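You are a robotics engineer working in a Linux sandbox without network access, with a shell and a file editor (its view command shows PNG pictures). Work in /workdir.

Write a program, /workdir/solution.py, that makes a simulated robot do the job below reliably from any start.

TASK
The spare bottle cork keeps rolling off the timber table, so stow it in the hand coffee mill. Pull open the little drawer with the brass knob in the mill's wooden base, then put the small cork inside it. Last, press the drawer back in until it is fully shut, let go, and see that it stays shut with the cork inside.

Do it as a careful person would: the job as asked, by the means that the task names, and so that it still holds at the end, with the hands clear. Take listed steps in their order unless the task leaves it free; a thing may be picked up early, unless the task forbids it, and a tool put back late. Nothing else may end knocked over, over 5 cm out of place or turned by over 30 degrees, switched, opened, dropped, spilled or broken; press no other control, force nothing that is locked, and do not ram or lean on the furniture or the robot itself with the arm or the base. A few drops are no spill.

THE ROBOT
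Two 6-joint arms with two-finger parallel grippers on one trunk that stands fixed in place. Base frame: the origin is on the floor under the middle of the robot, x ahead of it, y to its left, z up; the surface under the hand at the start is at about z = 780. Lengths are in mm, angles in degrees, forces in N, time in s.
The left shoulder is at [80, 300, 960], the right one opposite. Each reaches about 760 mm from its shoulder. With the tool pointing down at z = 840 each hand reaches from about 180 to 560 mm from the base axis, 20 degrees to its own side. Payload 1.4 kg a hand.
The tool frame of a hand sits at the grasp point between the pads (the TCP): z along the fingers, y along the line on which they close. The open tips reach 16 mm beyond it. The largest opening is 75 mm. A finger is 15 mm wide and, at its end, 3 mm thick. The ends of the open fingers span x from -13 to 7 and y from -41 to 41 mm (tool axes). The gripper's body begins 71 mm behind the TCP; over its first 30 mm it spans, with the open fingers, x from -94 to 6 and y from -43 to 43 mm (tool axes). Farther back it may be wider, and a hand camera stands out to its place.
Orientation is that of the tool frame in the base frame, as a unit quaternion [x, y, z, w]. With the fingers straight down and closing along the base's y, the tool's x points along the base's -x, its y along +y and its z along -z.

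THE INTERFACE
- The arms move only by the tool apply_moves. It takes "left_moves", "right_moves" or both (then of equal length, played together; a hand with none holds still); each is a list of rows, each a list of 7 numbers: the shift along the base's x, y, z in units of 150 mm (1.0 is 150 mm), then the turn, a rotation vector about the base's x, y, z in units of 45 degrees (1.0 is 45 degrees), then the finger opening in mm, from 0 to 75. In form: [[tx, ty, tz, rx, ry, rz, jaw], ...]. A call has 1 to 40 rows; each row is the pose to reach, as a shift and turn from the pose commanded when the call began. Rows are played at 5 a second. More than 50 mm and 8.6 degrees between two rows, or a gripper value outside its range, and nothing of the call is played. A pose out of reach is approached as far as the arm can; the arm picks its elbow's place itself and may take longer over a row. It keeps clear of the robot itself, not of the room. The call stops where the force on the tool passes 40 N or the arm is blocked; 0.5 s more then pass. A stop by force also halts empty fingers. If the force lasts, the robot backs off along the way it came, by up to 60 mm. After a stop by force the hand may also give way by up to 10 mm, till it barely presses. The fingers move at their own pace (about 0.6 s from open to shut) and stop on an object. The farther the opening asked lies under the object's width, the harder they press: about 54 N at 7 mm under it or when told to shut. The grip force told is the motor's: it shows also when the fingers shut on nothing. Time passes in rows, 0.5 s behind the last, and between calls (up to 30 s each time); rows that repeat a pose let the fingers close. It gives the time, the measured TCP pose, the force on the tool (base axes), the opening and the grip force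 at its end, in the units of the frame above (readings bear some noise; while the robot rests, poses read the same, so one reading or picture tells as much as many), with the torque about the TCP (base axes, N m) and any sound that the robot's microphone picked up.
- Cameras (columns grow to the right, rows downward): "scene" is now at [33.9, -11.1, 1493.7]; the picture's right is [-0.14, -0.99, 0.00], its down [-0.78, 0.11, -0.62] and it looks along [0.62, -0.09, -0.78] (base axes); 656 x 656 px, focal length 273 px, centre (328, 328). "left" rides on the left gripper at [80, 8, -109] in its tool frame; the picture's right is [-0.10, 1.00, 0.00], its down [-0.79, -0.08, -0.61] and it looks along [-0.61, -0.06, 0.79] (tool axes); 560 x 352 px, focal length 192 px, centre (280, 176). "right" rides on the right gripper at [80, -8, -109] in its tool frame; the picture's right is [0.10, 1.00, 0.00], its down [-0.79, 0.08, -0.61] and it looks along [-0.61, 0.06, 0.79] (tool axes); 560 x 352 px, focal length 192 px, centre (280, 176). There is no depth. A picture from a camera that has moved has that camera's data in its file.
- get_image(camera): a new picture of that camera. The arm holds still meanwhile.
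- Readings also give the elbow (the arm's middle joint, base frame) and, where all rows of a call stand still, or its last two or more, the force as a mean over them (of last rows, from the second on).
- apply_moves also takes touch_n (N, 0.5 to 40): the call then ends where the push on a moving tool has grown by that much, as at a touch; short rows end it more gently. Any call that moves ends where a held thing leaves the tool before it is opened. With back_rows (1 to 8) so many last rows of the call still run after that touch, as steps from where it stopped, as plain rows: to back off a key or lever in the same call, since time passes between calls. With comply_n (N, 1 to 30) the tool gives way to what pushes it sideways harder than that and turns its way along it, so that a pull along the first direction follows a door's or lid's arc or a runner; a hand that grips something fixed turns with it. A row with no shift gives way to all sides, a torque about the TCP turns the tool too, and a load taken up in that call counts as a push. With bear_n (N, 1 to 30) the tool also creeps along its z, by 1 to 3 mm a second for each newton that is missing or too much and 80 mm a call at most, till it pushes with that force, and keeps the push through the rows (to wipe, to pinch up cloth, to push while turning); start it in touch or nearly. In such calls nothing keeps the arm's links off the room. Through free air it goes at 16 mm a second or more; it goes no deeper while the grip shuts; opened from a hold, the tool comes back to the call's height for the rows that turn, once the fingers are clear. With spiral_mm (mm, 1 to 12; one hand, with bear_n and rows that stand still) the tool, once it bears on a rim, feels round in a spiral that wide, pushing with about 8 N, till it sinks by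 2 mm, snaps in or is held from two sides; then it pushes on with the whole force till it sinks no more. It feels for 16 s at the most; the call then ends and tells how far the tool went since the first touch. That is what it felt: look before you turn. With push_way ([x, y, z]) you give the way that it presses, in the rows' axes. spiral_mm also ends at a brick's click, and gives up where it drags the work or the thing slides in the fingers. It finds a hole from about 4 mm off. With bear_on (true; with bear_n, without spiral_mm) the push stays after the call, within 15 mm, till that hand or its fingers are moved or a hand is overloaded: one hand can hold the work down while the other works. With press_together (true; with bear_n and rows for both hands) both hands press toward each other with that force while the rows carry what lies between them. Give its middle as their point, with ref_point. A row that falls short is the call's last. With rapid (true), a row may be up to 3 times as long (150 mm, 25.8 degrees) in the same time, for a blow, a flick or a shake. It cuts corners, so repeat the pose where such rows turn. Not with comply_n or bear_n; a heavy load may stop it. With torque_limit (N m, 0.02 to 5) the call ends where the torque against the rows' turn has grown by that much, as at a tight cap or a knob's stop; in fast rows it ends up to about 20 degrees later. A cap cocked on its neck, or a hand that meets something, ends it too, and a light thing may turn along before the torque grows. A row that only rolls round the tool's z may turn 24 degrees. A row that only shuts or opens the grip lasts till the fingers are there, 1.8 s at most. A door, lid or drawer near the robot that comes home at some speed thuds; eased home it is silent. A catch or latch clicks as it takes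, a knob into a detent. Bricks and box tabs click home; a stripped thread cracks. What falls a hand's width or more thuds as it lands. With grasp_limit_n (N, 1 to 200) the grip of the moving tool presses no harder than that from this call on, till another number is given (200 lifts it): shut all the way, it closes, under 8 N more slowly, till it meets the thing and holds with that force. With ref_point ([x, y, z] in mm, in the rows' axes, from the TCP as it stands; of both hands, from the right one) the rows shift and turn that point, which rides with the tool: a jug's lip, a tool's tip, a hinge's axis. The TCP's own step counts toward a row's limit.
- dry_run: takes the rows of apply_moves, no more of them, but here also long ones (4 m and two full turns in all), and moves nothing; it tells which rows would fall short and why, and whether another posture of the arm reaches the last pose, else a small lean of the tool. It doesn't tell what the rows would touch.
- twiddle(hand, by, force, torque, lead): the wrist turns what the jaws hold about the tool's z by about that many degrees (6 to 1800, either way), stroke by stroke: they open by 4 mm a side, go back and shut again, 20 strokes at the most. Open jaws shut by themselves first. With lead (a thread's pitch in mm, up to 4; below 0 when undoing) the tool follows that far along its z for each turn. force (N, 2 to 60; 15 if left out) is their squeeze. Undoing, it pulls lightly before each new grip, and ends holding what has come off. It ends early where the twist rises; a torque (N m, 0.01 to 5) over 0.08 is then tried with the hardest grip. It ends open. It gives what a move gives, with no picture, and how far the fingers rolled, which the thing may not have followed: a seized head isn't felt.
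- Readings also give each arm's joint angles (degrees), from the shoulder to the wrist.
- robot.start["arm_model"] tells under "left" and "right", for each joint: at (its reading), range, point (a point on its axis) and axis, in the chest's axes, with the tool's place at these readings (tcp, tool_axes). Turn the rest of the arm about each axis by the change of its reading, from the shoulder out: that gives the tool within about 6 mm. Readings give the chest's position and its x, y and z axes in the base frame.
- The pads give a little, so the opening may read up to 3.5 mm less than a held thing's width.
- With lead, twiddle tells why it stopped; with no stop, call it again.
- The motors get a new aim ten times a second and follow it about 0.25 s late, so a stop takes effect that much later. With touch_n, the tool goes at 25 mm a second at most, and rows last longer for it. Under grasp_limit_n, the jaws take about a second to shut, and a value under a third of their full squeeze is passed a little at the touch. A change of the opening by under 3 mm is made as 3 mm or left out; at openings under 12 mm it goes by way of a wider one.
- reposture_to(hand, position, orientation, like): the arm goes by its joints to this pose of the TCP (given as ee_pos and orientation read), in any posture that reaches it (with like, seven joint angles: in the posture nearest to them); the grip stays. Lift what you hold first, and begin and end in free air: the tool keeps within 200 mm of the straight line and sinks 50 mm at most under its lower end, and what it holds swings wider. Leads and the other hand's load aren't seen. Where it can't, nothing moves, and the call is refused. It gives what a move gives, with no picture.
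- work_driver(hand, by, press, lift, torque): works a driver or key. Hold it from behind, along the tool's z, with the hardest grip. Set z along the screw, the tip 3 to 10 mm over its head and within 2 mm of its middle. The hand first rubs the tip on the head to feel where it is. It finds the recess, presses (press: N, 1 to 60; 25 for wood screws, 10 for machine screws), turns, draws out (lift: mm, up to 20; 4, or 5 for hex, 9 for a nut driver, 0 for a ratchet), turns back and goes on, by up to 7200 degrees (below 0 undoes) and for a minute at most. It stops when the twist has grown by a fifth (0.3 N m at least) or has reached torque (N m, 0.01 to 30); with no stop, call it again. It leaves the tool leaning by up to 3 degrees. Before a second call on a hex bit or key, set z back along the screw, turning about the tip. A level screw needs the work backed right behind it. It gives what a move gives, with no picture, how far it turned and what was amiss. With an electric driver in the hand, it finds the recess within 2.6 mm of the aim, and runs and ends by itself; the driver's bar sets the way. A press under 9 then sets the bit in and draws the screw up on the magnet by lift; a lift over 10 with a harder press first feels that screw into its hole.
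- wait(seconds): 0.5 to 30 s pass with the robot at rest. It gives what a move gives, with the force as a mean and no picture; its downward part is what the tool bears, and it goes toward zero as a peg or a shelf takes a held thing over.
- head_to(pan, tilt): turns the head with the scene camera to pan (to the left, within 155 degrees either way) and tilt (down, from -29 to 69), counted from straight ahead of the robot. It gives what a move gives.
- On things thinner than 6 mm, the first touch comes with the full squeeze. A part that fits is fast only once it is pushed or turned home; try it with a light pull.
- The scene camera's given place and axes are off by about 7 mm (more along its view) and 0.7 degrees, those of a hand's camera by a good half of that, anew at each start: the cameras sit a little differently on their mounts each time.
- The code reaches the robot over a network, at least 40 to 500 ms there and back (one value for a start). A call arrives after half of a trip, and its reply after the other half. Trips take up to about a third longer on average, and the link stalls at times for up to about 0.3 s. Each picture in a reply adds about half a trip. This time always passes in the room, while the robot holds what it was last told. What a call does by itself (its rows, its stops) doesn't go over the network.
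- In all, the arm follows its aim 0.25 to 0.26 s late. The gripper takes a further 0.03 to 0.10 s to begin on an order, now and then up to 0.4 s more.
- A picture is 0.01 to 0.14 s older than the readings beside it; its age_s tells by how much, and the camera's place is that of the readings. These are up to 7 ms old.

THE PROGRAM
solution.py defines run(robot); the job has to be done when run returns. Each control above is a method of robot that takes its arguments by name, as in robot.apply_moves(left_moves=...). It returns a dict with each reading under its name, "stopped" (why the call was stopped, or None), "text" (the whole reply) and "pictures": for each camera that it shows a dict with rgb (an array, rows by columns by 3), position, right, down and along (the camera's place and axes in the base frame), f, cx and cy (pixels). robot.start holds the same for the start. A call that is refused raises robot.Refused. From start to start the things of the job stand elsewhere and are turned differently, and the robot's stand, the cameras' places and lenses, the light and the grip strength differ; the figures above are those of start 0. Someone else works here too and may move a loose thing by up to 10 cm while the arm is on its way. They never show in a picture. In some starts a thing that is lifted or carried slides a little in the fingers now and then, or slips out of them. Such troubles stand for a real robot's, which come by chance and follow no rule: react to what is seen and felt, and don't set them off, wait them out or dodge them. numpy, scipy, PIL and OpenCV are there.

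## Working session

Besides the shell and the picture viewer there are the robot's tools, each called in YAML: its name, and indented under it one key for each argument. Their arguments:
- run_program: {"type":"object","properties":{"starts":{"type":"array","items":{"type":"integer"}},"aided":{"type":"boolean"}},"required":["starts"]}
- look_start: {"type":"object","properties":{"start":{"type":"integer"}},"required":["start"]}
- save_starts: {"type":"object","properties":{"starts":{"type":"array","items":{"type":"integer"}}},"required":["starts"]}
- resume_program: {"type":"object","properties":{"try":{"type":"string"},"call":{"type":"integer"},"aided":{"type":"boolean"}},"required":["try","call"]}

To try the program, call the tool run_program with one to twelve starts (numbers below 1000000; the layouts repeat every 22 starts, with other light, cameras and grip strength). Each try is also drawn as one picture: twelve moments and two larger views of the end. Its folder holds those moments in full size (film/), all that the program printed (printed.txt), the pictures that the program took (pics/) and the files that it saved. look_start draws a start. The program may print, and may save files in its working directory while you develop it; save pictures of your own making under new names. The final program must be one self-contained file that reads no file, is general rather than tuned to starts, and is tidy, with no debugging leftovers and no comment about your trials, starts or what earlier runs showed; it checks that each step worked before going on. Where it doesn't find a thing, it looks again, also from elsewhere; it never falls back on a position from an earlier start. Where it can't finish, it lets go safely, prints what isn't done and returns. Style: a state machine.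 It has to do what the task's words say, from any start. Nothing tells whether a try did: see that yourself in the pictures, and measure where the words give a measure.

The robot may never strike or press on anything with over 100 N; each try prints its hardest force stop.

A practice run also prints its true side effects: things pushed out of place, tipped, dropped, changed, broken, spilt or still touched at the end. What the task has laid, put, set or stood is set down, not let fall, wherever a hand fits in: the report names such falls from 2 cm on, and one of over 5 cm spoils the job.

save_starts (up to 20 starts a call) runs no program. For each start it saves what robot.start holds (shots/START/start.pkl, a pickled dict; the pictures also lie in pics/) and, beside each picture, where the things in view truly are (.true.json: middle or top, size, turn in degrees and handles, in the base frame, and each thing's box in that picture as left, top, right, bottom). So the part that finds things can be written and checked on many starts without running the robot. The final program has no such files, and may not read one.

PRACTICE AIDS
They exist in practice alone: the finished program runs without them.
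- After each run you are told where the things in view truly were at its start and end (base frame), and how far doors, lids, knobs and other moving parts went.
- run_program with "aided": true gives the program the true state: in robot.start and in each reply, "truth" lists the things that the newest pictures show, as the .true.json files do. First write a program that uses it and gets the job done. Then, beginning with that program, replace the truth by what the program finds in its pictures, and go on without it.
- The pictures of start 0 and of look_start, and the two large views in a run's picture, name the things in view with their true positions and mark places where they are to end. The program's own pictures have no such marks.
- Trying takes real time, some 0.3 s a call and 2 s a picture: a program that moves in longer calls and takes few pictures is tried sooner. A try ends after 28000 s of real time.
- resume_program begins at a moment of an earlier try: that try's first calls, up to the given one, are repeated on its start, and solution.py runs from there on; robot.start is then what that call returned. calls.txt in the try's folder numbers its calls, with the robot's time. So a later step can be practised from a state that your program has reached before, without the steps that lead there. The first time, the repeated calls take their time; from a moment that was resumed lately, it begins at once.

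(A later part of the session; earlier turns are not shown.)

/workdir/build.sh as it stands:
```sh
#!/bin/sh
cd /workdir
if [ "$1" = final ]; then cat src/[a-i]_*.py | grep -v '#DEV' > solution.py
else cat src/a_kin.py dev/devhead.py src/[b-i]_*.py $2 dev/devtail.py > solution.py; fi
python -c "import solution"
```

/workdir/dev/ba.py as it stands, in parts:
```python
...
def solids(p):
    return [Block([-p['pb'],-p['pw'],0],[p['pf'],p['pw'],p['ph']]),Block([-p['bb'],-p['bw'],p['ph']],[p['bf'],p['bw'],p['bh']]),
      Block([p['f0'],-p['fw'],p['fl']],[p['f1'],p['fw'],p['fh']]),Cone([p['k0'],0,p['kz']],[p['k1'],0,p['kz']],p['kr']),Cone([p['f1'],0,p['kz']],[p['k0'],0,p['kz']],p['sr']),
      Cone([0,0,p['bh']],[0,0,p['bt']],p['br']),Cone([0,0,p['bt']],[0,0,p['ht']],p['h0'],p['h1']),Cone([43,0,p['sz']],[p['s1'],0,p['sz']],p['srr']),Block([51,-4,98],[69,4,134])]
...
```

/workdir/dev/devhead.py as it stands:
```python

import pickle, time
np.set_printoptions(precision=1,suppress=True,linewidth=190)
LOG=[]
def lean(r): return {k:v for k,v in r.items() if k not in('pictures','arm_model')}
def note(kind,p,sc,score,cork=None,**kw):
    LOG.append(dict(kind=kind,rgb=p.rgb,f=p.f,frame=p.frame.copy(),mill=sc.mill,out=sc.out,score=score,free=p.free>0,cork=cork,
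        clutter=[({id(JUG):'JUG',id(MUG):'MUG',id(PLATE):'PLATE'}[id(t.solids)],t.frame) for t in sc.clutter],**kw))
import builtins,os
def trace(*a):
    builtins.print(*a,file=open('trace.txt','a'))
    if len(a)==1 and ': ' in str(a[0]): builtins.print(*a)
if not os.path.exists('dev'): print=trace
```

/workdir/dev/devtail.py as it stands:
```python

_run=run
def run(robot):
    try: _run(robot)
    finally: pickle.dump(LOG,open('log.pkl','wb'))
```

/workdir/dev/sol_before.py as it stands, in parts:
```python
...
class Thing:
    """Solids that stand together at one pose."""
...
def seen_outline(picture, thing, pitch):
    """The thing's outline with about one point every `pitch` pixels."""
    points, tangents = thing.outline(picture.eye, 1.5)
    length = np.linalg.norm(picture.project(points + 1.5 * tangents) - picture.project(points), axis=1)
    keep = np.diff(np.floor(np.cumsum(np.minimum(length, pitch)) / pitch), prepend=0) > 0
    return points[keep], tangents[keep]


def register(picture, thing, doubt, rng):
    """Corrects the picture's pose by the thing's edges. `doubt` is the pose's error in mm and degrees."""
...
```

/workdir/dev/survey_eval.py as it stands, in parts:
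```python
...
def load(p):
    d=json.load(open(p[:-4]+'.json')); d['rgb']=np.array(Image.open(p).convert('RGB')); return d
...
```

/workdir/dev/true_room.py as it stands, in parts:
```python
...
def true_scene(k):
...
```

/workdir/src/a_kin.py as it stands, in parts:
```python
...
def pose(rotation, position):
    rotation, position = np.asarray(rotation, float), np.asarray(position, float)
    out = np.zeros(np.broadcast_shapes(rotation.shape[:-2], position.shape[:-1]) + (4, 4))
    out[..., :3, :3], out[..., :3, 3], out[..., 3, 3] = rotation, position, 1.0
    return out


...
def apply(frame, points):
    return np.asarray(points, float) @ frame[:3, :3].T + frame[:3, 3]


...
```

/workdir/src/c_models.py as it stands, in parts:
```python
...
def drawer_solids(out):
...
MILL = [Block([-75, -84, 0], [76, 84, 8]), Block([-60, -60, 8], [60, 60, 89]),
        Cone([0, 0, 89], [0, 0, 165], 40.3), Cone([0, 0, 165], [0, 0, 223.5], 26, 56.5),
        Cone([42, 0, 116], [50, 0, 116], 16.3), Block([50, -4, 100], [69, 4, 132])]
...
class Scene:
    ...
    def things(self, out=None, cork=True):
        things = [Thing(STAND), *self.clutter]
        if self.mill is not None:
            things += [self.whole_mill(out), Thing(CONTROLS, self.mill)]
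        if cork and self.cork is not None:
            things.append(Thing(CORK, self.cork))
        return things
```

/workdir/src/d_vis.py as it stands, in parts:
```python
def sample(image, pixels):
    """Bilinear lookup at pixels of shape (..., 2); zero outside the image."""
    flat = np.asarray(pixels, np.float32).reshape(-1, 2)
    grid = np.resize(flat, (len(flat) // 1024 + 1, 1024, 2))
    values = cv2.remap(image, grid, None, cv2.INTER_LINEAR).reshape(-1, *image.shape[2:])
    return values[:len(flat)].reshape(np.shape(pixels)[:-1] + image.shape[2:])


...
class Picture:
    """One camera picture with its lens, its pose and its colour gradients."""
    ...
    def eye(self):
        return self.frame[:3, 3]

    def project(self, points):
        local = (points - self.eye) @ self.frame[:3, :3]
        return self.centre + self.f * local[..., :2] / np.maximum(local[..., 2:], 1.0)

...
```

```bash
cd /workdir && cat > dev/allfix.py <<'E'
from true_room import *
class Part:
    def __init__(s,t): s.t=t; s.distance=t.distance
    def outline(s,eye,spacing): yield s.t.outline(eye,spacing)
def one(d):
    s=int(d.split('start')[-1]); tm,things,cork=true_scene(s%22); L=pickle.load(open(d+'/log.pkl','rb'))
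    ip=[i for i,e in enumerate(L) if e['kind']=='move' and 12<e['read'][e['side']+'_finger_gap']<22]
    if not ip: return
    ic=[i for i,e in enumerate(L[:ip[0]]) if e['kind']=='cork']
    if len(ic)<3: return
    e=L[ic[-3]]; X=tm@np.linalg.inv(e['mill']); fr=X@e['frame']
    pic=Picture(dict(rgb=e['rgb'],f=e['f'],cx=280,cy=176,position=fr[:3,3],right=fr[:3,0],down=fr[:3,1],along=fr[:3,2])); pic.free=e['free'].astype(np.float32)
    seen=(X@e['cork'])[:3,3]; last=(X@L[ic[-1]]['cork'])[:3,3]
    if np.linalg.norm(seen-cork)>40: return
    O=pose(np.eye(3),cork-[50,0,70]); Oi=np.linalg.inv(O)
    parts=[Part(Thing(t.solids[:1],Oi@t.frame)) for n,t in things.items() if n!='mill']+[Part(Thing(MILL+drawer_solids(e['out']),Oi@tm))]
    T=Thing(parts,O); o=T.outline
    def outline(eye,sp):
        p,t=o(eye,sp); k=(sample(pic.free,pic.project(p))>.5)&((p-pic.eye)@pic.frame[:3,2]>10); return p[k],t[k]
    T.outline=outline
    n=len(seen_outline(pic,T,1.0)[0])
    if n<50: return s,n,0,seen-cork,seen-cork,seen-last
    sc=register(pic,T,(4,1.0),np.random.default_rng(0))
    return s,n,sc,seen-cork,apply(pic.frame@np.linalg.inv(fr),seen)-cork,seen-last
if __name__=='__main__':
    D=[d for d in sorted(glob.glob('/workdir/runs/0*_start*')) if int(d.split('/')[-1][:3])>=17 and os.path.exists(d+'/log.pkl')]
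    with Pool(2) as p: R=[r for r in p.map(one,D) if r]
    for r in sorted(R,key=lambda r:r[0]%22):
        if r[0]%22 in(14,15,6,4,3): print(r[0]%22,r[0],r[1],round(r[2],2),r[3].round(),r[4].round(),r[5].round())
    for i in(3,4,5):
        E=np.array([r[i] for r in R]); print(E.mean(0).round(1),E.std(0).round(1),np.quantile(np.linalg.norm(E,axis=1),[.5,.9,1]).round(1))
E
cd dev && time OMP_NUM_THREADS=1 OPENBLAS_NUM_THREADS=1 python allfix.py
```

```text
3 47 905 0.73 [ 6. -3. -2.] [ 5. -2. -3.] [ 1. -1. -3.]
3 500085 930 0.7 [ 4. -5. -0.] [ 5. -3. -4.] [ 3.  2. -2.]
3 96671 878 0.73 [ 6. -8. -2.] [ 9. -6. -6.] [ 6.  0. -5.]
4 48 1252 0.54 [ 2. -2. -1.] [ 3. -0. -4.] [ 2. -1. -1.]
4 904358 1103 0.54 [ 2. -8. -2.] [ 2. -2. -5.] [ 1. -1. -0.]
4 400096 1139 0.49 [-1. -5.  3.] [ 4. -2. -2.] [-0.  3.  4.]
6 50 495 0.78 [ 0. -3. -3.] [3. 1. 2.] [-3.  3.  2.]
6 50 517 0.76 [ 1. -2. -3.] [ 1. -0.  2.] [1. 3. 1.]
6 345296 629 0.78 [-5. -6. -4.] [ 6. -2.  0.] [-3.  4.  1.]
6 181990 527 0.78 [ 4.  0. -2.] [ 7. -2. -1.] [-0.  1. -2.]
6 400054 607 0.72 [-1. -6. -4.] [ 5. -1.  2.] [ 1.  1. -1.]
14 58 1177 0.62 [  4. -10.  -9.] [ 3. -9. -8.] [ -1. -12.  -9.]
14 2500 1579 0.6 [ 3. -0. -4.] [ 4. -0. -1.] [ 2. -3. -2.]
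14 777010 1479 0.63 [ 3.  1. -1.] [ 4.  0. -0.] [ 3. -4.  1.]
14 535604 1496 0.62 [-0. -1. -1.] [-0. -1.  1.] [1. 4. 2.]
14 336284 1570 0.58 [ 6. -3. -6.] [11.  2. -4.] [ 6. -7. -3.]
14 2500 1535 0.58 [ 6.  2. -2.] [ 5. -1. -1.] [ 1. -2. -0.]
14 336284 1618 0.6 [11.  3. -3.] [11.  3. -3.] [ 1. -3. -3.]
14 400018 1519 0.57 [10.  1. -4.] [13.  3. -4.] [ 3. -3. -3.]
14 777010 1657 0.6 [4. 2. 1.] [ 2. -0.  0.] [ 0. -1.  1.]
15 59 2246 0.65 [ 2.  1. -5.] [ 3.  0. -2.] [-2.  1.  3.]
15 999013 1910 0.67 [ 3. -3. -5.] [ 3. -0. -2.] [ 2.  2. -1.]
15 999013 1929 0.66 [ 7. -2. -9.] [ 6.  1. -6.] [ 2.  6. -3.]
15 856673 1891 0.64 [-0. -1. -6.] [ 4.  1. -4.] [-5. -1.  3.]
15 400041 2108 0.66 [ 4. -3. -9.] [ 7.  1. -5.] [-2.  4.  1.]
15 999013 1847 0.68 [ 6. -3. -9.] [ 5.  2. -5.] [-1.  3. -1.]
[ 1.6 -1.  -3. ] [6.  4.9 2.5] [ 6.7 12.7 20.1]
[ 3.5 -0.2 -3.1] [4.7 3.4 2.7] [ 6.1 12.5 15.9]
[ 0.1  0.3 -1.5] [3.6 3.4 3.1] [ 4.2 10.1 15.4]
real	0m24.682s
user	0m45.096s
sys	0m1.129s
```

```bash
cd /workdir && ./build.sh final && wc -l solution.py && awk 'length>120' solution.py; grep -c DEV solution.py; grep -n "open(\|np.save\|imwrite\|pickle\|json" solution.py; python -m pyflakes solution.py 2>&1 | head; ls runs | tail -5
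```

```text
1661 solution.py
0
1544:    def check_open(self):
python3.13: No module named pyflakes
027_start400054
027_start400080
027_start400096
027_start777010
027_start999013
```

```bash
cd /workdir && sed -n 1,520p solution.py
```

```text
"""Stows the cork in the drawer of the hand coffee mill. Lengths are in mm, angles in degrees."""
from collections import Counter
from enum import Enum, auto
from itertools import cycle

import cv2
import numpy as np
from scipy.optimize import least_squares
from scipy.spatial.transform import Rotation

TABLE_Z = 780.0
UP = np.array([0.0, 0.0, 1.0])


class Setback(Exception):
    """A step did not work as planned."""


def unit(v):
    v = np.asarray(v, float)
    return v / np.maximum(np.linalg.norm(v, axis=-1, keepdims=True), 1e-9)


def pose(rotation, position):
    rotation, position = np.asarray(rotation, float), np.asarray(position, float)
    out = np.zeros(np.broadcast_shapes(rotation.shape[:-2], position.shape[:-1]) + (4, 4))
    out[..., :3, :3], out[..., :3, 3], out[..., 3, 3] = rotation, position, 1.0
    return out


def turn(vector_deg):
    return Rotation.from_rotvec(vector_deg, degrees=True).as_matrix()


def turn_of(rotation):
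    return Rotation.from_matrix(rotation).as_rotvec(degrees=True)


def apply(frame, points):
    return np.asarray(points, float) @ frame[:3, :3].T + frame[:3, 3]


def shifted(frame, shift):
    return pose(frame[..., :3, :3], frame[..., :3, 3] + shift)


def backed(tools, distance):
    return shifted(tools, -distance * tools[..., :3, 2])


def turns(axis, angles):
    return turn(np.outer(angles, axis))


def moved(step, pivot):
    """The rigid motions (..., 6): a shift in mm, and a turn in degrees about the pivot."""
    step = np.asarray(step, float)
    rotation = turn(step[..., 3:])
    return pose(rotation, step[..., :3] + pivot - rotation @ pivot)


def nudged(frames, step):
    """Frames shifted, and turned about their own origins, by steps of shape (..., 6)."""
    return pose(turn(step[..., 3:]) @ frames[..., :3, :3], frames[..., :3, 3] + step[..., :3])


def step_between(first, second):
    rotation = second[..., :3, :3] @ np.swapaxes(first[..., :3, :3], -1, -2)
    return np.concatenate([second[..., :3, 3] - first[..., :3, 3], turn_of(rotation)], axis=-1)


class Kinematics:
    """Closed-form kinematics of one arm: a turret, three pitch joints, a yaw and a roll."""

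    UPPER, FORE, FORE_BEND, WRIST = 264.0, 252.2, 13.77, 74.0
    TCP = np.array([44.0, 0.0, 166.6])

    def __init__(self, side, start):
        model = start["arm_model"][side]
        self.sign = 1.0 if side == "left" else -1.0
        self.limits = np.delete(np.array(model["range"]), 2, axis=0)
        self.limits[2, 0] = self.FORE_BEND + 15.0
        self.base = np.array([*model["point"][0][:2], 0.0]) + start["chest position"]

    def forward(self, joints):
        """Tool poses and the chain shoulder, elbow, wrist, hand, yaw motor for joints of shape (n, 6)."""
        q = np.radians(np.atleast_2d(joints)).T[..., None]
        heading = -self.sign * q[0]
        out = np.cos(heading) * [1, 0, 0] + np.sin(heading) * [0, 1, 0]
        across = np.cross(UP, out)

        def way(angle):
            return np.sin(angle) * out + np.cos(angle) * UP

        shoulder = self.base + 20.0 * out
        elbow = shoulder + self.UPPER * way(q[1])
        wrist = elbow + self.FORE * way(q[1] + q[2] - np.radians(self.FORE_BEND))
        pitch = q[1] + q[2] + q[3]
        hand = wrist + self.WRIST * way(pitch)
        yaw, roll = self.sign * (q[4] - np.pi / 2), -self.sign * q[5]
        z = np.cos(yaw) * way(pitch) + np.sin(yaw) * across
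        x0 = way(pitch + np.pi / 2)
        x = np.cos(roll) * x0 + np.sin(roll) * np.cross(z, x0)
        axes = np.stack([x, np.cross(z, x), z], axis=-1)
        return pose(axes, hand + axes @ self.TCP), np.stack([shoulder, elbow, wrist, hand, hand - 68.0 * x0], axis=1)

    def inverse(self, tools):
        """Joints (n, 6) for tool poses; a pose out of reach gives a stretched elbow."""
        tools = tools.reshape(-1, 4, 4)
        x, z = tools[:, :3, 0], tools[:, :3, 2]
        hand = tools[:, :3, 3] - tools[:, :3, :3] @ self.TCP - self.base
        out = unit(hand * [1, 1, 0])
        pitch = np.arctan2((z * out).sum(1), z[:, 2]) % (2 * np.pi)
        yaw = np.arcsin(np.clip((z * np.cross(UP, out)).sum(1), -1, 1))
        x0 = np.cos(pitch)[:, None] * out - np.sin(pitch)[:, None] * UP
        roll = np.arctan2((x * np.cross(z, x0)).sum(1), (x * x0).sum(1))
        ahead = (hand * out).sum(1) - 20.0 - self.WRIST * np.sin(pitch)
        above = hand[:, 2] - self.WRIST * np.cos(pitch)
        fold = (ahead ** 2 + above ** 2 - self.UPPER ** 2 - self.FORE ** 2) / (2 * self.UPPER * self.FORE)
        bend = np.arccos(np.clip(fold, -1, 1))
        lift = np.arctan2(ahead, above) - np.arctan2(self.FORE * np.sin(bend), self.UPPER + self.FORE * np.cos(bend))
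        elbow = bend + np.radians(self.FORE_BEND)
        return np.degrees(np.stack([-self.sign * np.arctan2(out[:, 1], out[:, 0]), lift, elbow,
                                    pitch - lift - elbow, np.pi / 2 + self.sign * yaw, -self.sign * roll], axis=1))

    def spare(self, joints):
        """How many degrees the joints keep from their limits."""
        return np.minimum(joints - self.limits[:, 0], self.limits[:, 1] - joints).min(-1)


class TrueKinematics(Kinematics):
    """Where an arm really is in the surveyed room, learnt from sightings by its own camera."""

    REST = np.array([0.0, 27.0, 93.0, 60.0, 90.0, 0.0])
    SAG, NOISE = np.repeat([3.0, 0.6], 3), np.repeat([1.2, 0.5], 3)

    def __init__(self, side, start):
        super().__init__(side, start)
        self.offsets, self.room = np.zeros(6), np.eye(4)
        self.postures, self.sightings, self.weights = np.zeros((0, 6)), np.zeros((0, 4, 4)), np.zeros((0, 6))

    @property
    def knows_room(self):
        return len(self.postures) > 0

    def likeness(self, joints):
        return np.exp(-0.5 * (((joints[:, None] - self.postures) / 30.0) ** 2).sum(-1))

    def forward(self, joints):
        joints = np.atleast_2d(joints)
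        tools, chain = super().forward(joints + self.offsets)
        return nudged(self.room @ tools, self.likeness(joints) @ self.weights), apply(self.room, chain)

    def inverse(self, tools):
        sag = np.zeros((1, 6))
        for _ in range(2):
            joints = super().inverse(np.linalg.inv(self.room) @ nudged(tools, -sag)) - self.offsets
            sag = self.likeness(joints) @ self.weights
        return joints

    def learn(self, joints, seen, landmark):
        """Fits joint offsets, the survey's shift and turn about the landmark, and a smooth remainder."""
        self.postures, self.sightings = np.vstack([self.postures, joints]), np.vstack([self.sightings, [seen]])
        likeness = self.likeness(self.postures)
        scatter = np.kron(likeness, np.diag(self.SAG ** 2)) + np.kron(np.eye(len(likeness)), np.diag(self.NOISE ** 2))
        whiten, plain = np.linalg.inv(np.linalg.cholesky(scatter)), super().forward

        def misfit(values):
            self.offsets, self.room = values[:6], moved([*values[6:8], 0, 0, 0, values[8]], landmark)
            return step_between(self.room @ plain(self.postures + self.offsets)[0], self.sightings).ravel()

        def cost(values):
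            at_rest = step_between(*plain([self.REST, self.REST + values[:6]])[0])[:3]
            return np.concatenate([whiten @ misfit(values), values / ([3.0] * 6 + [12.0, 12.0, 1.5]), at_rest / 6.0])

        remainder = misfit(least_squares(cost, np.zeros(9)).x)
        self.weights = np.linalg.solve(scatter, remainder).reshape(-1, 6) * self.SAG ** 2


class Block:
    """A box along the axes of its model."""

    def __init__(self, low, high):
        self.middle, self.half = np.add(high, low) / 2.0, np.subtract(high, low) / 2.0

    def distance(self, points):
        over = np.abs(points - self.middle) - self.half
        return np.linalg.norm(np.maximum(over, 0), axis=-1) + np.minimum(over.max(-1), 0)

    def outline(self, eye, spacing):
        for axis in range(3):
            count = max(int(2 * self.half[axis] / spacing), 1)
            along = np.outer((np.arange(count) + 0.5) / count * 2 - 1, np.eye(3)[axis])
            for corner in ([1, 1], [1, -1], [-1, 1], [-1, -1]):
                signs = np.insert(corner, axis, 0)
                if (signs * (eye - self.middle) > self.half).any():
                    yield self.middle + (signs + along) * self.half, np.tile(np.eye(3)[axis], (count, 1))


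class Cone:
    """A cylinder or blunt cone between two points."""

    def __init__(self, foot, head, foot_radius, head_radius=None):
        self.foot, self.axis = np.array(foot, float), unit(np.subtract(head, foot))
        self.length = np.linalg.norm(np.subtract(head, foot))
        self.radii = (foot_radius, foot_radius if head_radius is None else head_radius)
        self.flare = (self.radii[1] - self.radii[0]) / self.length

    def distance(self, points):
        height = (points - self.foot) @ self.axis
        spoke = np.linalg.norm(points - self.foot - height[..., None] * self.axis, axis=-1)
        side = spoke - self.radii[0] - self.flare * np.clip(height, 0, self.length)
        side = side / np.hypot(1, self.flare)
        end = np.maximum(-height, height - self.length)
        return np.hypot(np.maximum(side, 0), np.maximum(end, 0)) + np.minimum(np.maximum(side, end), 0)

    def outline(self, eye, spacing):
        height = (eye - self.foot) @ self.axis
        spoke = eye - self.foot - height * self.axis
        near, beside = unit(spoke), np.cross(self.axis, unit(spoke))
        horizon = (self.radii[0] + self.flare * height) / max(np.linalg.norm(spoke), 1e-6)
        for radius, level, faced in zip(self.radii, (0, self.length), (height < 0, height > self.length)):
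            angle = np.linspace(0, 2 * np.pi, max(int(2 * np.pi * radius / spacing), 20), endpoint=False)
            angle = angle[faced | (np.cos(angle) > horizon), None]
            yield (self.foot + level * self.axis + radius * (np.cos(angle) * near + np.sin(angle) * beside),
                   np.cos(angle) * beside - np.sin(angle) * near)
        count = max(int(self.length / spacing), 1)
        level = (np.arange(count)[:, None] + 0.5) / count * self.length
        for sign in (1, -1) if abs(horizon) < 1 else ():
            out = horizon * near + sign * np.sqrt(1 - horizon ** 2) * beside
            yield (self.foot + level * self.axis + (self.radii[0] + self.flare * level) * out,
                   np.tile(unit(self.axis + self.flare * out), (count, 1)))


class Thing:
    """Solids that stand together at one pose."""

    def __init__(self, solids, frame=np.eye(4)):
        self.solids, self.frame = solids, frame

    def distance(self, points):
        local = apply(np.linalg.inv(self.frame), points)
        return np.min([solid.distance(local) for solid in self.solids], axis=0)

    def hides(self, points, eye):
        """Whether the thing stands between each point and the eye."""
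        way, left = unit(eye - points), np.linalg.norm(eye - points, axis=-1)
        gone, hidden = np.full(len(points), 1.0), np.zeros(len(points), bool)
        for _ in range(24):
            free = self.distance(points + np.minimum(gone, left)[:, None] * way)
            hidden |= free < -0.3
            gone += np.maximum(free, 1.0 + 0.15 * gone)
        return hidden

    def outline(self, eye, spacing):
        """Points and tangents of the edges and contours that show from the eye."""
        local = apply(np.linalg.inv(self.frame), eye)
        points, tangents = map(np.vstack, zip(*(part for s in self.solids for part in s.outline(local, spacing))))
        points, tangents = apply(self.frame, points), tangents @ self.frame[:3, :3].T
        shown = ~self.hides(points, eye)
        return points[shown], tangents[shown]


KNOB, FRONT = np.array([91.0, 0.0, 48.0]), np.array([200.0, 0.0, 0.0])
FLOOR = 18.0
TRAVEL, OPEN, SHUT = 85.0, 76.0, 1.6
KNOB_PAD, CORK_PAD = np.array([-5.0, 0.0, 2.0]), np.array([-5.0, 0.0, 5.0])
FINGER_TIPS = np.array([[-13.0, 0.0, 16.0], [7.0, 0.0, 16.0]])
KNOB_JAW, CORK_JAW, LET_GO = 50.0, 55.0, 9.0
TRAY = np.dstack(np.meshgrid(np.arange(62, 132, 1.5), np.arange(-40, 41, 1.5), FLOOR + 15))


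def drawer_solids(out):
    solids = [Block([62.5 + out, -57, 12], [70 + out, 57, 85]),
              Cone([70 + out, 0, 48], [86 + out, 0, 48], 6), Cone([86 + out, 0, 48], [95.5 + out, 0, 48], 11.8)]
    if out > 5:
        solids += [Block([out - 42, y - 2, 14], [out + 57.5, y + 2, 63.5]) for y in (-44.5, 44.5)]
        solids.append(Block([out + 53.5, -45.5, 15], [out + 57.5, 45.5, 63.5]))
    return solids


MILL = [Block([-75, -84, 0], [76, 84, 8]), Block([-60, -60, 8], [60, 60, 89]),
        Cone([0, 0, 89], [0, 0, 165], 40.3), Cone([0, 0, 165], [0, 0, 223.5], 26, 56.5),
        Cone([42, 0, 116], [50, 0, 116], 16.3), Block([50, -4, 100], [69, 4, 132])]
CONTROLS = [Block([-14, 40, 116], [14, 120, 214]), Block([46, -9, 96], [74, 9, 137])]
JUG = [Cone([0, 0, 0], [0, 0, 170], 50), Block([50, -8, 30], [100, 8, 155])]
MUG = [Cone([0, 0, 0], [0, 0, 80], 39), Block([39, -6, 15], [75, 6, 70])]
JUG_HANDLE = [[60, 0, 148], [75, 0, 147], [90, 0, 135], [93, 0, 110], [93, 0, 85], [90, 0, 60]]
MUG_HANDLE = [[55, 0, 66], [66, 0, 60], [70, 0, 48], [67, 0, 35]]
PLATE = [Cone([0, 0, 0], [0, 0, 19], 70, 100), Cone([0, 0, 19], [0, 0, 44], 80, 62)]
STAND = [Block([-80, -425, 700], [160, 425, 893])]
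DECK = Thing([Block([-77.7, -427, -10], [161, 427, 0]), Cone([-44.8, 0, 0], [-44.8, 0, 4], 43.6)],
             pose(np.eye(3), 865.7 * UP))
CORK = [Cone([0, 0, -15], [0, 0, 15], 10.8, 8.5)]
CORK_RADIUS, CORK_TAPER = np.mean(CORK[0].radii), -CORK[0].flare


def hand_balls(gap, tips=True, held=None):
    """Balls (x, y, z, radius) in the tool frame that fill the hand at a finger opening."""
    balls = [(80, 0, -109, 22), (88, 0, -120, 24)]
    balls += [(x, 0, -128, 10) for x in (0, 20, 40, 60)]
    balls += [(-44, 0, z, 34) for z in (-115, -140, -167)]
    balls += [(x, y, -86, 19) for x in (-77, -44, -11) for y in (-28, 0, 28)]
    for side in (1, -1):
        for z, radius, xs in ((13, 3, (-9, -3, 4)), (2, 4, (-14, -5, 3)), (-12, 5, (-24, -11, 1)),
                              (-28, 7, (-38, -20, -3)), (-45, 10, (-58, -32, -7)), (-64, 13, (-80, -45, -10))):
            balls += [(x, side * (gap / 2 + radius), z, radius) for x in xs if tips or z < -20]
    if held is not None:
        balls += [(*apply(held, [0, 0, z]), 13) for z in (-6, 6)]
    return np.array(balls, float)


def arm_balls(kinematics, joints, hand):
    """Centres (n, m, 3) and radii (m) of balls that fill the arm at each set of joints."""
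    tools, chain = kinematics.forward(joints)
    centres = [hand[:, :3] @ tools[:, :3, :3].transpose(0, 2, 1) + tools[:, None, :3, 3]]
    radii = [hand[:, 3]]
    for link, count, radius in ((0, 6, 45), (1, 7, 45), (2, 2, 42), (3, 2, 37)):
        share = np.linspace(0, 1, count + 1)[1:, None]
        centres.append(chain[:, None, link] * (1 - share) + chain[:, None, link + 1] * share)
        radii.append(np.full(count, radius))
    return np.concatenate(centres, axis=1), np.concatenate(radii)


def room_left(things, shoulder, centres, radii):
    """The least gap of an arm's balls to the things and the table, and of its hand's to its own turret's axis."""
    own = np.where(radii < 40, np.linalg.norm((centres - shoulder)[..., :2], axis=-1) - 40, np.inf)
    free = np.min([own, centres[..., 2] - TABLE_Z] + [thing.distance(centres) for thing in things], axis=0)
    return (free - radii).min(-1)


class Scene:
    """What is known of the room. The mill's x axis points the way its drawer opens."""

    def __init__(self):
        self.mill, self.out, self.cork, self.clutter = None, 0.0, None, []

    @property
    def axis(self):
        return self.mill[:3, 0]

    @property
    def front(self):
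        return apply(self.mill, FRONT)

    def whole_mill(self, out=None):
        return Thing(MILL + drawer_solids(self.out if out is None else out), self.mill)

    def things(self, out=None, cork=True):
        things = [Thing(STAND), *self.clutter]
        if self.mill is not None:
            things += [self.whole_mill(out), Thing(CONTROLS, self.mill)]
        if cork and self.cork is not None:
            things.append(Thing(CORK, self.cork))
        return things


def sample(image, pixels):
    """Bilinear lookup at pixels of shape (..., 2); zero outside the image."""
    flat = np.asarray(pixels, np.float32).reshape(-1, 2)
    grid = np.resize(flat, (len(flat) // 1024 + 1, 1024, 2))
    values = cv2.remap(image, grid, None, cv2.INTER_LINEAR).reshape(-1, *image.shape[2:])
    return values[:len(flat)].reshape(np.shape(pixels)[:-1] + image.shape[2:])


def grain_of(slopes):
    """The direction of the edges at each pixel, as a doubled angle, and their power."""
    xx, yy, xy = ((slopes[a] * slopes[b]).sum(-1) for a, b in ((0, 0), (1, 1), (0, 1)))
    return cv2.merge([xx - yy, 2 * xy]), xx + yy


def votes(grain, pixels, normals, blur=0.0):
    """How well the grain at each pixel of an outline runs along it, from -1 to 1."""
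    grain = sample(cv2.GaussianBlur(grain, (0, 0), blur) if blur else grain, pixels)
    nx, ny = normals[..., 0], normals[..., 1]
    return grain[..., 0] * (nx * nx - ny * ny) + grain[..., 1] * 2 * nx * ny


class Picture:
    """One camera picture with its lens, its pose and its colour gradients."""

    def __init__(self, data):
        self.rgb, self.f = data["rgb"], data["f"]
        self.centre = np.array([data["cx"], data["cy"]]) - 0.5
        axes = np.stack([data["right"], data["down"], data["along"]], axis=1)
        self.frame = pose(Rotation.from_matrix(axes).as_matrix(), data["position"])
        self.free = np.ones(self.rgb.shape[:2], np.float32)
        red, green, blue = cv2.split(np.log(cv2.GaussianBlur(self.rgb.astype(np.float32), (0, 0), 0.6) + 20))
        tints = [cv2.GaussianBlur(tint, (0, 0), 0.6) for tint in (red - green, green - blue)]
        self.tones = cv2.merge([(red + green + blue) / 3, *tints])
        self.slopes = [cv2.Scharr(self.tones, -1, dx, 1 - dx) / 32 for dx in (1, 0)]
        grain, power = grain_of(self.slopes)
        self.grain = grain / (power + 0.035 ** 2)[..., None]

    @property
    def eye(self):
        return self.frame[:3, 3]

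    def project(self, points):
        local = (points - self.eye) @ self.frame[:3, :3]
        return self.centre + self.f * local[..., :2] / np.maximum(local[..., 2:], 1.0)

    def rays(self, pixels):
        flat = (np.asarray(pixels, float) - self.centre) / self.f
        return unit(np.concatenate([flat, np.ones_like(flat[..., :1])], axis=-1) @ self.frame[:3, :3].T)

    def trace(self, points, tangents):
        """Pixels and picture normals of outline points."""
        pixels = self.project(points)
        return pixels, unit(self.project(points + 0.5 * tangents) - pixels)[..., ::-1] * [1, -1]

    def agreement(self, points, tangents, blur=0.0):
        """How well the picture's edges follow outlines of shape (..., n, 3), from -1 to 1."""
        pixels, normals = self.trace(points, tangents)
        total = votes(self.grain * self.free[..., None], pixels, normals, blur).sum(-1)
        return total / np.maximum(sample(self.free, pixels).sum(-1), 0.5 * pixels.shape[-2])

    def edge_offsets(self, pixels, normals, reach):
        """Distance along each normal to the likeliest edge, and the trust in it."""
        steps = np.arange(-reach - 1, reach + 1.01, 0.5)
        probes = pixels[:, None] + steps[:, None] * normals[:, None]
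        across = sum(sample(self.slopes[i], probes) * normals[:, None, i, None] for i in (0, 1))
        along = sum(sample(self.slopes[i], probes) * normals[:, None, 1 - i, None] * (2 * i - 1) for i in (0, 1))
        strength = np.linalg.norm(across, axis=-1) - 0.7 * np.linalg.norm(along, axis=-1)
        strength = cv2.GaussianBlur(np.maximum(strength, 0), (5, 1), 0.8)
        before, here, after = strength[:, :-2], strength[:, 1:-1], strength[:, 2:]
        trust = np.where((here > before) & (here >= after), here ** 2 / (here ** 2 + 0.03 ** 2), 0)
        best = np.argmax(trust * np.exp(-0.5 * (steps[1:-1] / (0.7 * reach)) ** 2), axis=1)
        pick = np.arange(len(best)), best
        vertex = 0.25 * (after - before)[pick] / np.maximum((2 * here - before - after)[pick], 1e-6)
        return steps[best + 1] + np.clip(vertex, -0.5, 0.5), trust[pick] * (sample(self.free, pixels) > 0.99)


def settle(picture, points, tangents, pivot, step, spread, reaches=(4, 3, 2, 2, 1.5, 1.5)):
    """Refines a motion of an outline onto the picture's edges; spread is the prior of each of its six parts."""
    step, spread = np.array(step, float), np.asarray(spread, float)
    for reach in reaches:
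        motions = moved(step + np.vstack([np.zeros(6), 0.01 * np.eye(6)]), pivot)
        pixels, normals = picture.trace(apply(motions[0], points), tangents @ motions[0, :3, :3].T)
        offsets, trust = picture.edge_offsets(pixels, normals, reach)
        slope = np.stack([((picture.project(apply(m, points)) - pixels) * normals).sum(1) / 0.01
                          for m in motions[1:]], axis=1)
        change = np.zeros(6)
        for _ in range(4):
            weight = trust / (1 + ((offsets - slope @ change) / (0.35 * reach)) ** 2) ** 2
            change = np.linalg.solve(slope.T * weight @ slope + np.diag(spread ** -2.0),
                                     slope.T @ (weight * offsets) - step / spread ** 2)
        step += change
    motion = moved(step, pivot)
    return step, picture.agreement(apply(motion, points), tangents @ motion[:3, :3].T)


def search(picture, points, tangents, pivot, steps, blur):
    """The agreement of an outline under each of many motions."""
    scores = []
    for motions in np.array_split(moved(steps, pivot), len(steps) * len(points) // 400000 + 1):
        rotations = motions[:, :3, :3].transpose(0, 2, 1)
        scores.append(picture.agreement(points @ rotations + motions[:, None, :3, 3], tangents @ rotations, blur))
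    return np.concatenate(scores)


def grid(*axes):
    return np.stack(np.meshgrid(*axes, indexing="ij"), axis=-1).reshape(-1, len(axes)).astype(float)


def peaks(places, scores, apart, count):
    """Indices of the best scores whose places lie apart from each other."""
    scores, found = np.array(scores, float), []
    while len(found) < count and np.isfinite(scores).any():
        found.append(int(np.argmax(scores)))
        scores[np.linalg.norm(places - places[found[-1]], axis=1) < apart] = -np.inf
    return found


FINGER_EDGES = {-1: [[-45.8, -1.7, -33.7], [-8.8, -0.1, 12.6], [6.6, -0.9, 18.7],
                     [6.3, -6.8, -12.8], [6.0, -22.7, -50.2], [6.1, -23.0, -70.4]],
                1: [[-60.8, 3.2, -45.1], [-8.9, 0.6, 15.1], [5.9, 1.4, 19.2],
                    [6.0, 7.0, -12.5], [5.4, 24.9, -53.7], [5.2, 25.5, -63.1]]}
PALM = [[5, y, z] for y in (-44, 44) for z in (-71, -110)]


def finger_corners(side, gap):
    """The contour of each finger as its camera sees it, in the tool frame."""
    mirror = [1, 1 if side == "right" else -1, 1]
    return [(np.array(corners) + [0, sign * gap / 2, 0]) * mirror for sign, corners in FINGER_EDGES.items()]


def find_mount(picture, side, gap):
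    """The camera's pose in the tool frame, from where the fingers show; the picture is posed in that frame."""
    edges = [(a, b, count) for corners in finger_corners(side, gap)
             for a, b, count in zip(corners, corners[1:], (30, 4, 20, 20, 10))]
    points = np.vstack([a + (b - a) * (np.arange(count)[:, None] + 0.5) / count for a, b, count in edges])
    tangents = np.vstack([np.tile(unit(b - a), (count, 1)) for a, b, count in edges])
    steps = grid(*[np.arange(-12, 12.1, 1.5)] * 3, [0], [0], [0])
    scores = search(picture, points, tangents, picture.eye, steps, 1.0)
    step, score = max((settle(picture, points, tangents, picture.eye, steps[i], [3.5] * 3 + [0.3] * 3)
                       for i in peaks(steps, scores, 3, 4)), key=lambda fit: fit[1])
    return np.linalg.inv(moved(step, picture.eye)) @ picture.frame, score


def mask_hand(picture, side, gap):
    """Marks the pixels that the hand covers; the picture is posed in the tool frame."""
    mirror = [1, 1 if side == "right" else -1, 1]
    rack = np.array([[6, y - gap / 2, z] for y in (-23, 34) for z in (-64, -90)]) * mirror
    covered = np.zeros(picture.free.shape, np.uint8)
    fingers = [np.vstack([corners, corners[-1] - [85, 0, 0], corners[0] - [30, 0, 30]])
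               for corners in finger_corners(side, gap)]
    for part in (*fingers, rack, np.array(PALM)):
        cv2.fillConvexPoly(covered, cv2.convexHull(picture.project(part).round().astype(np.int32)), 1)
    picture.free = 1 - cv2.dilate(covered, np.ones((5, 5))).astype(np.float32)


def seen_outline(picture, thing, pitch):
    """The thing's outline with about one point every `pitch` pixels."""
    points, tangents = thing.outline(picture.eye, 1.5)
    length = np.linalg.norm(picture.project(points + 1.5 * tangents) - picture.project(points), axis=1)
    keep = np.diff(np.floor(np.cumsum(np.minimum(length, pitch)) / pitch), prepend=0) > 0
    return points[keep], tangents[keep]
```

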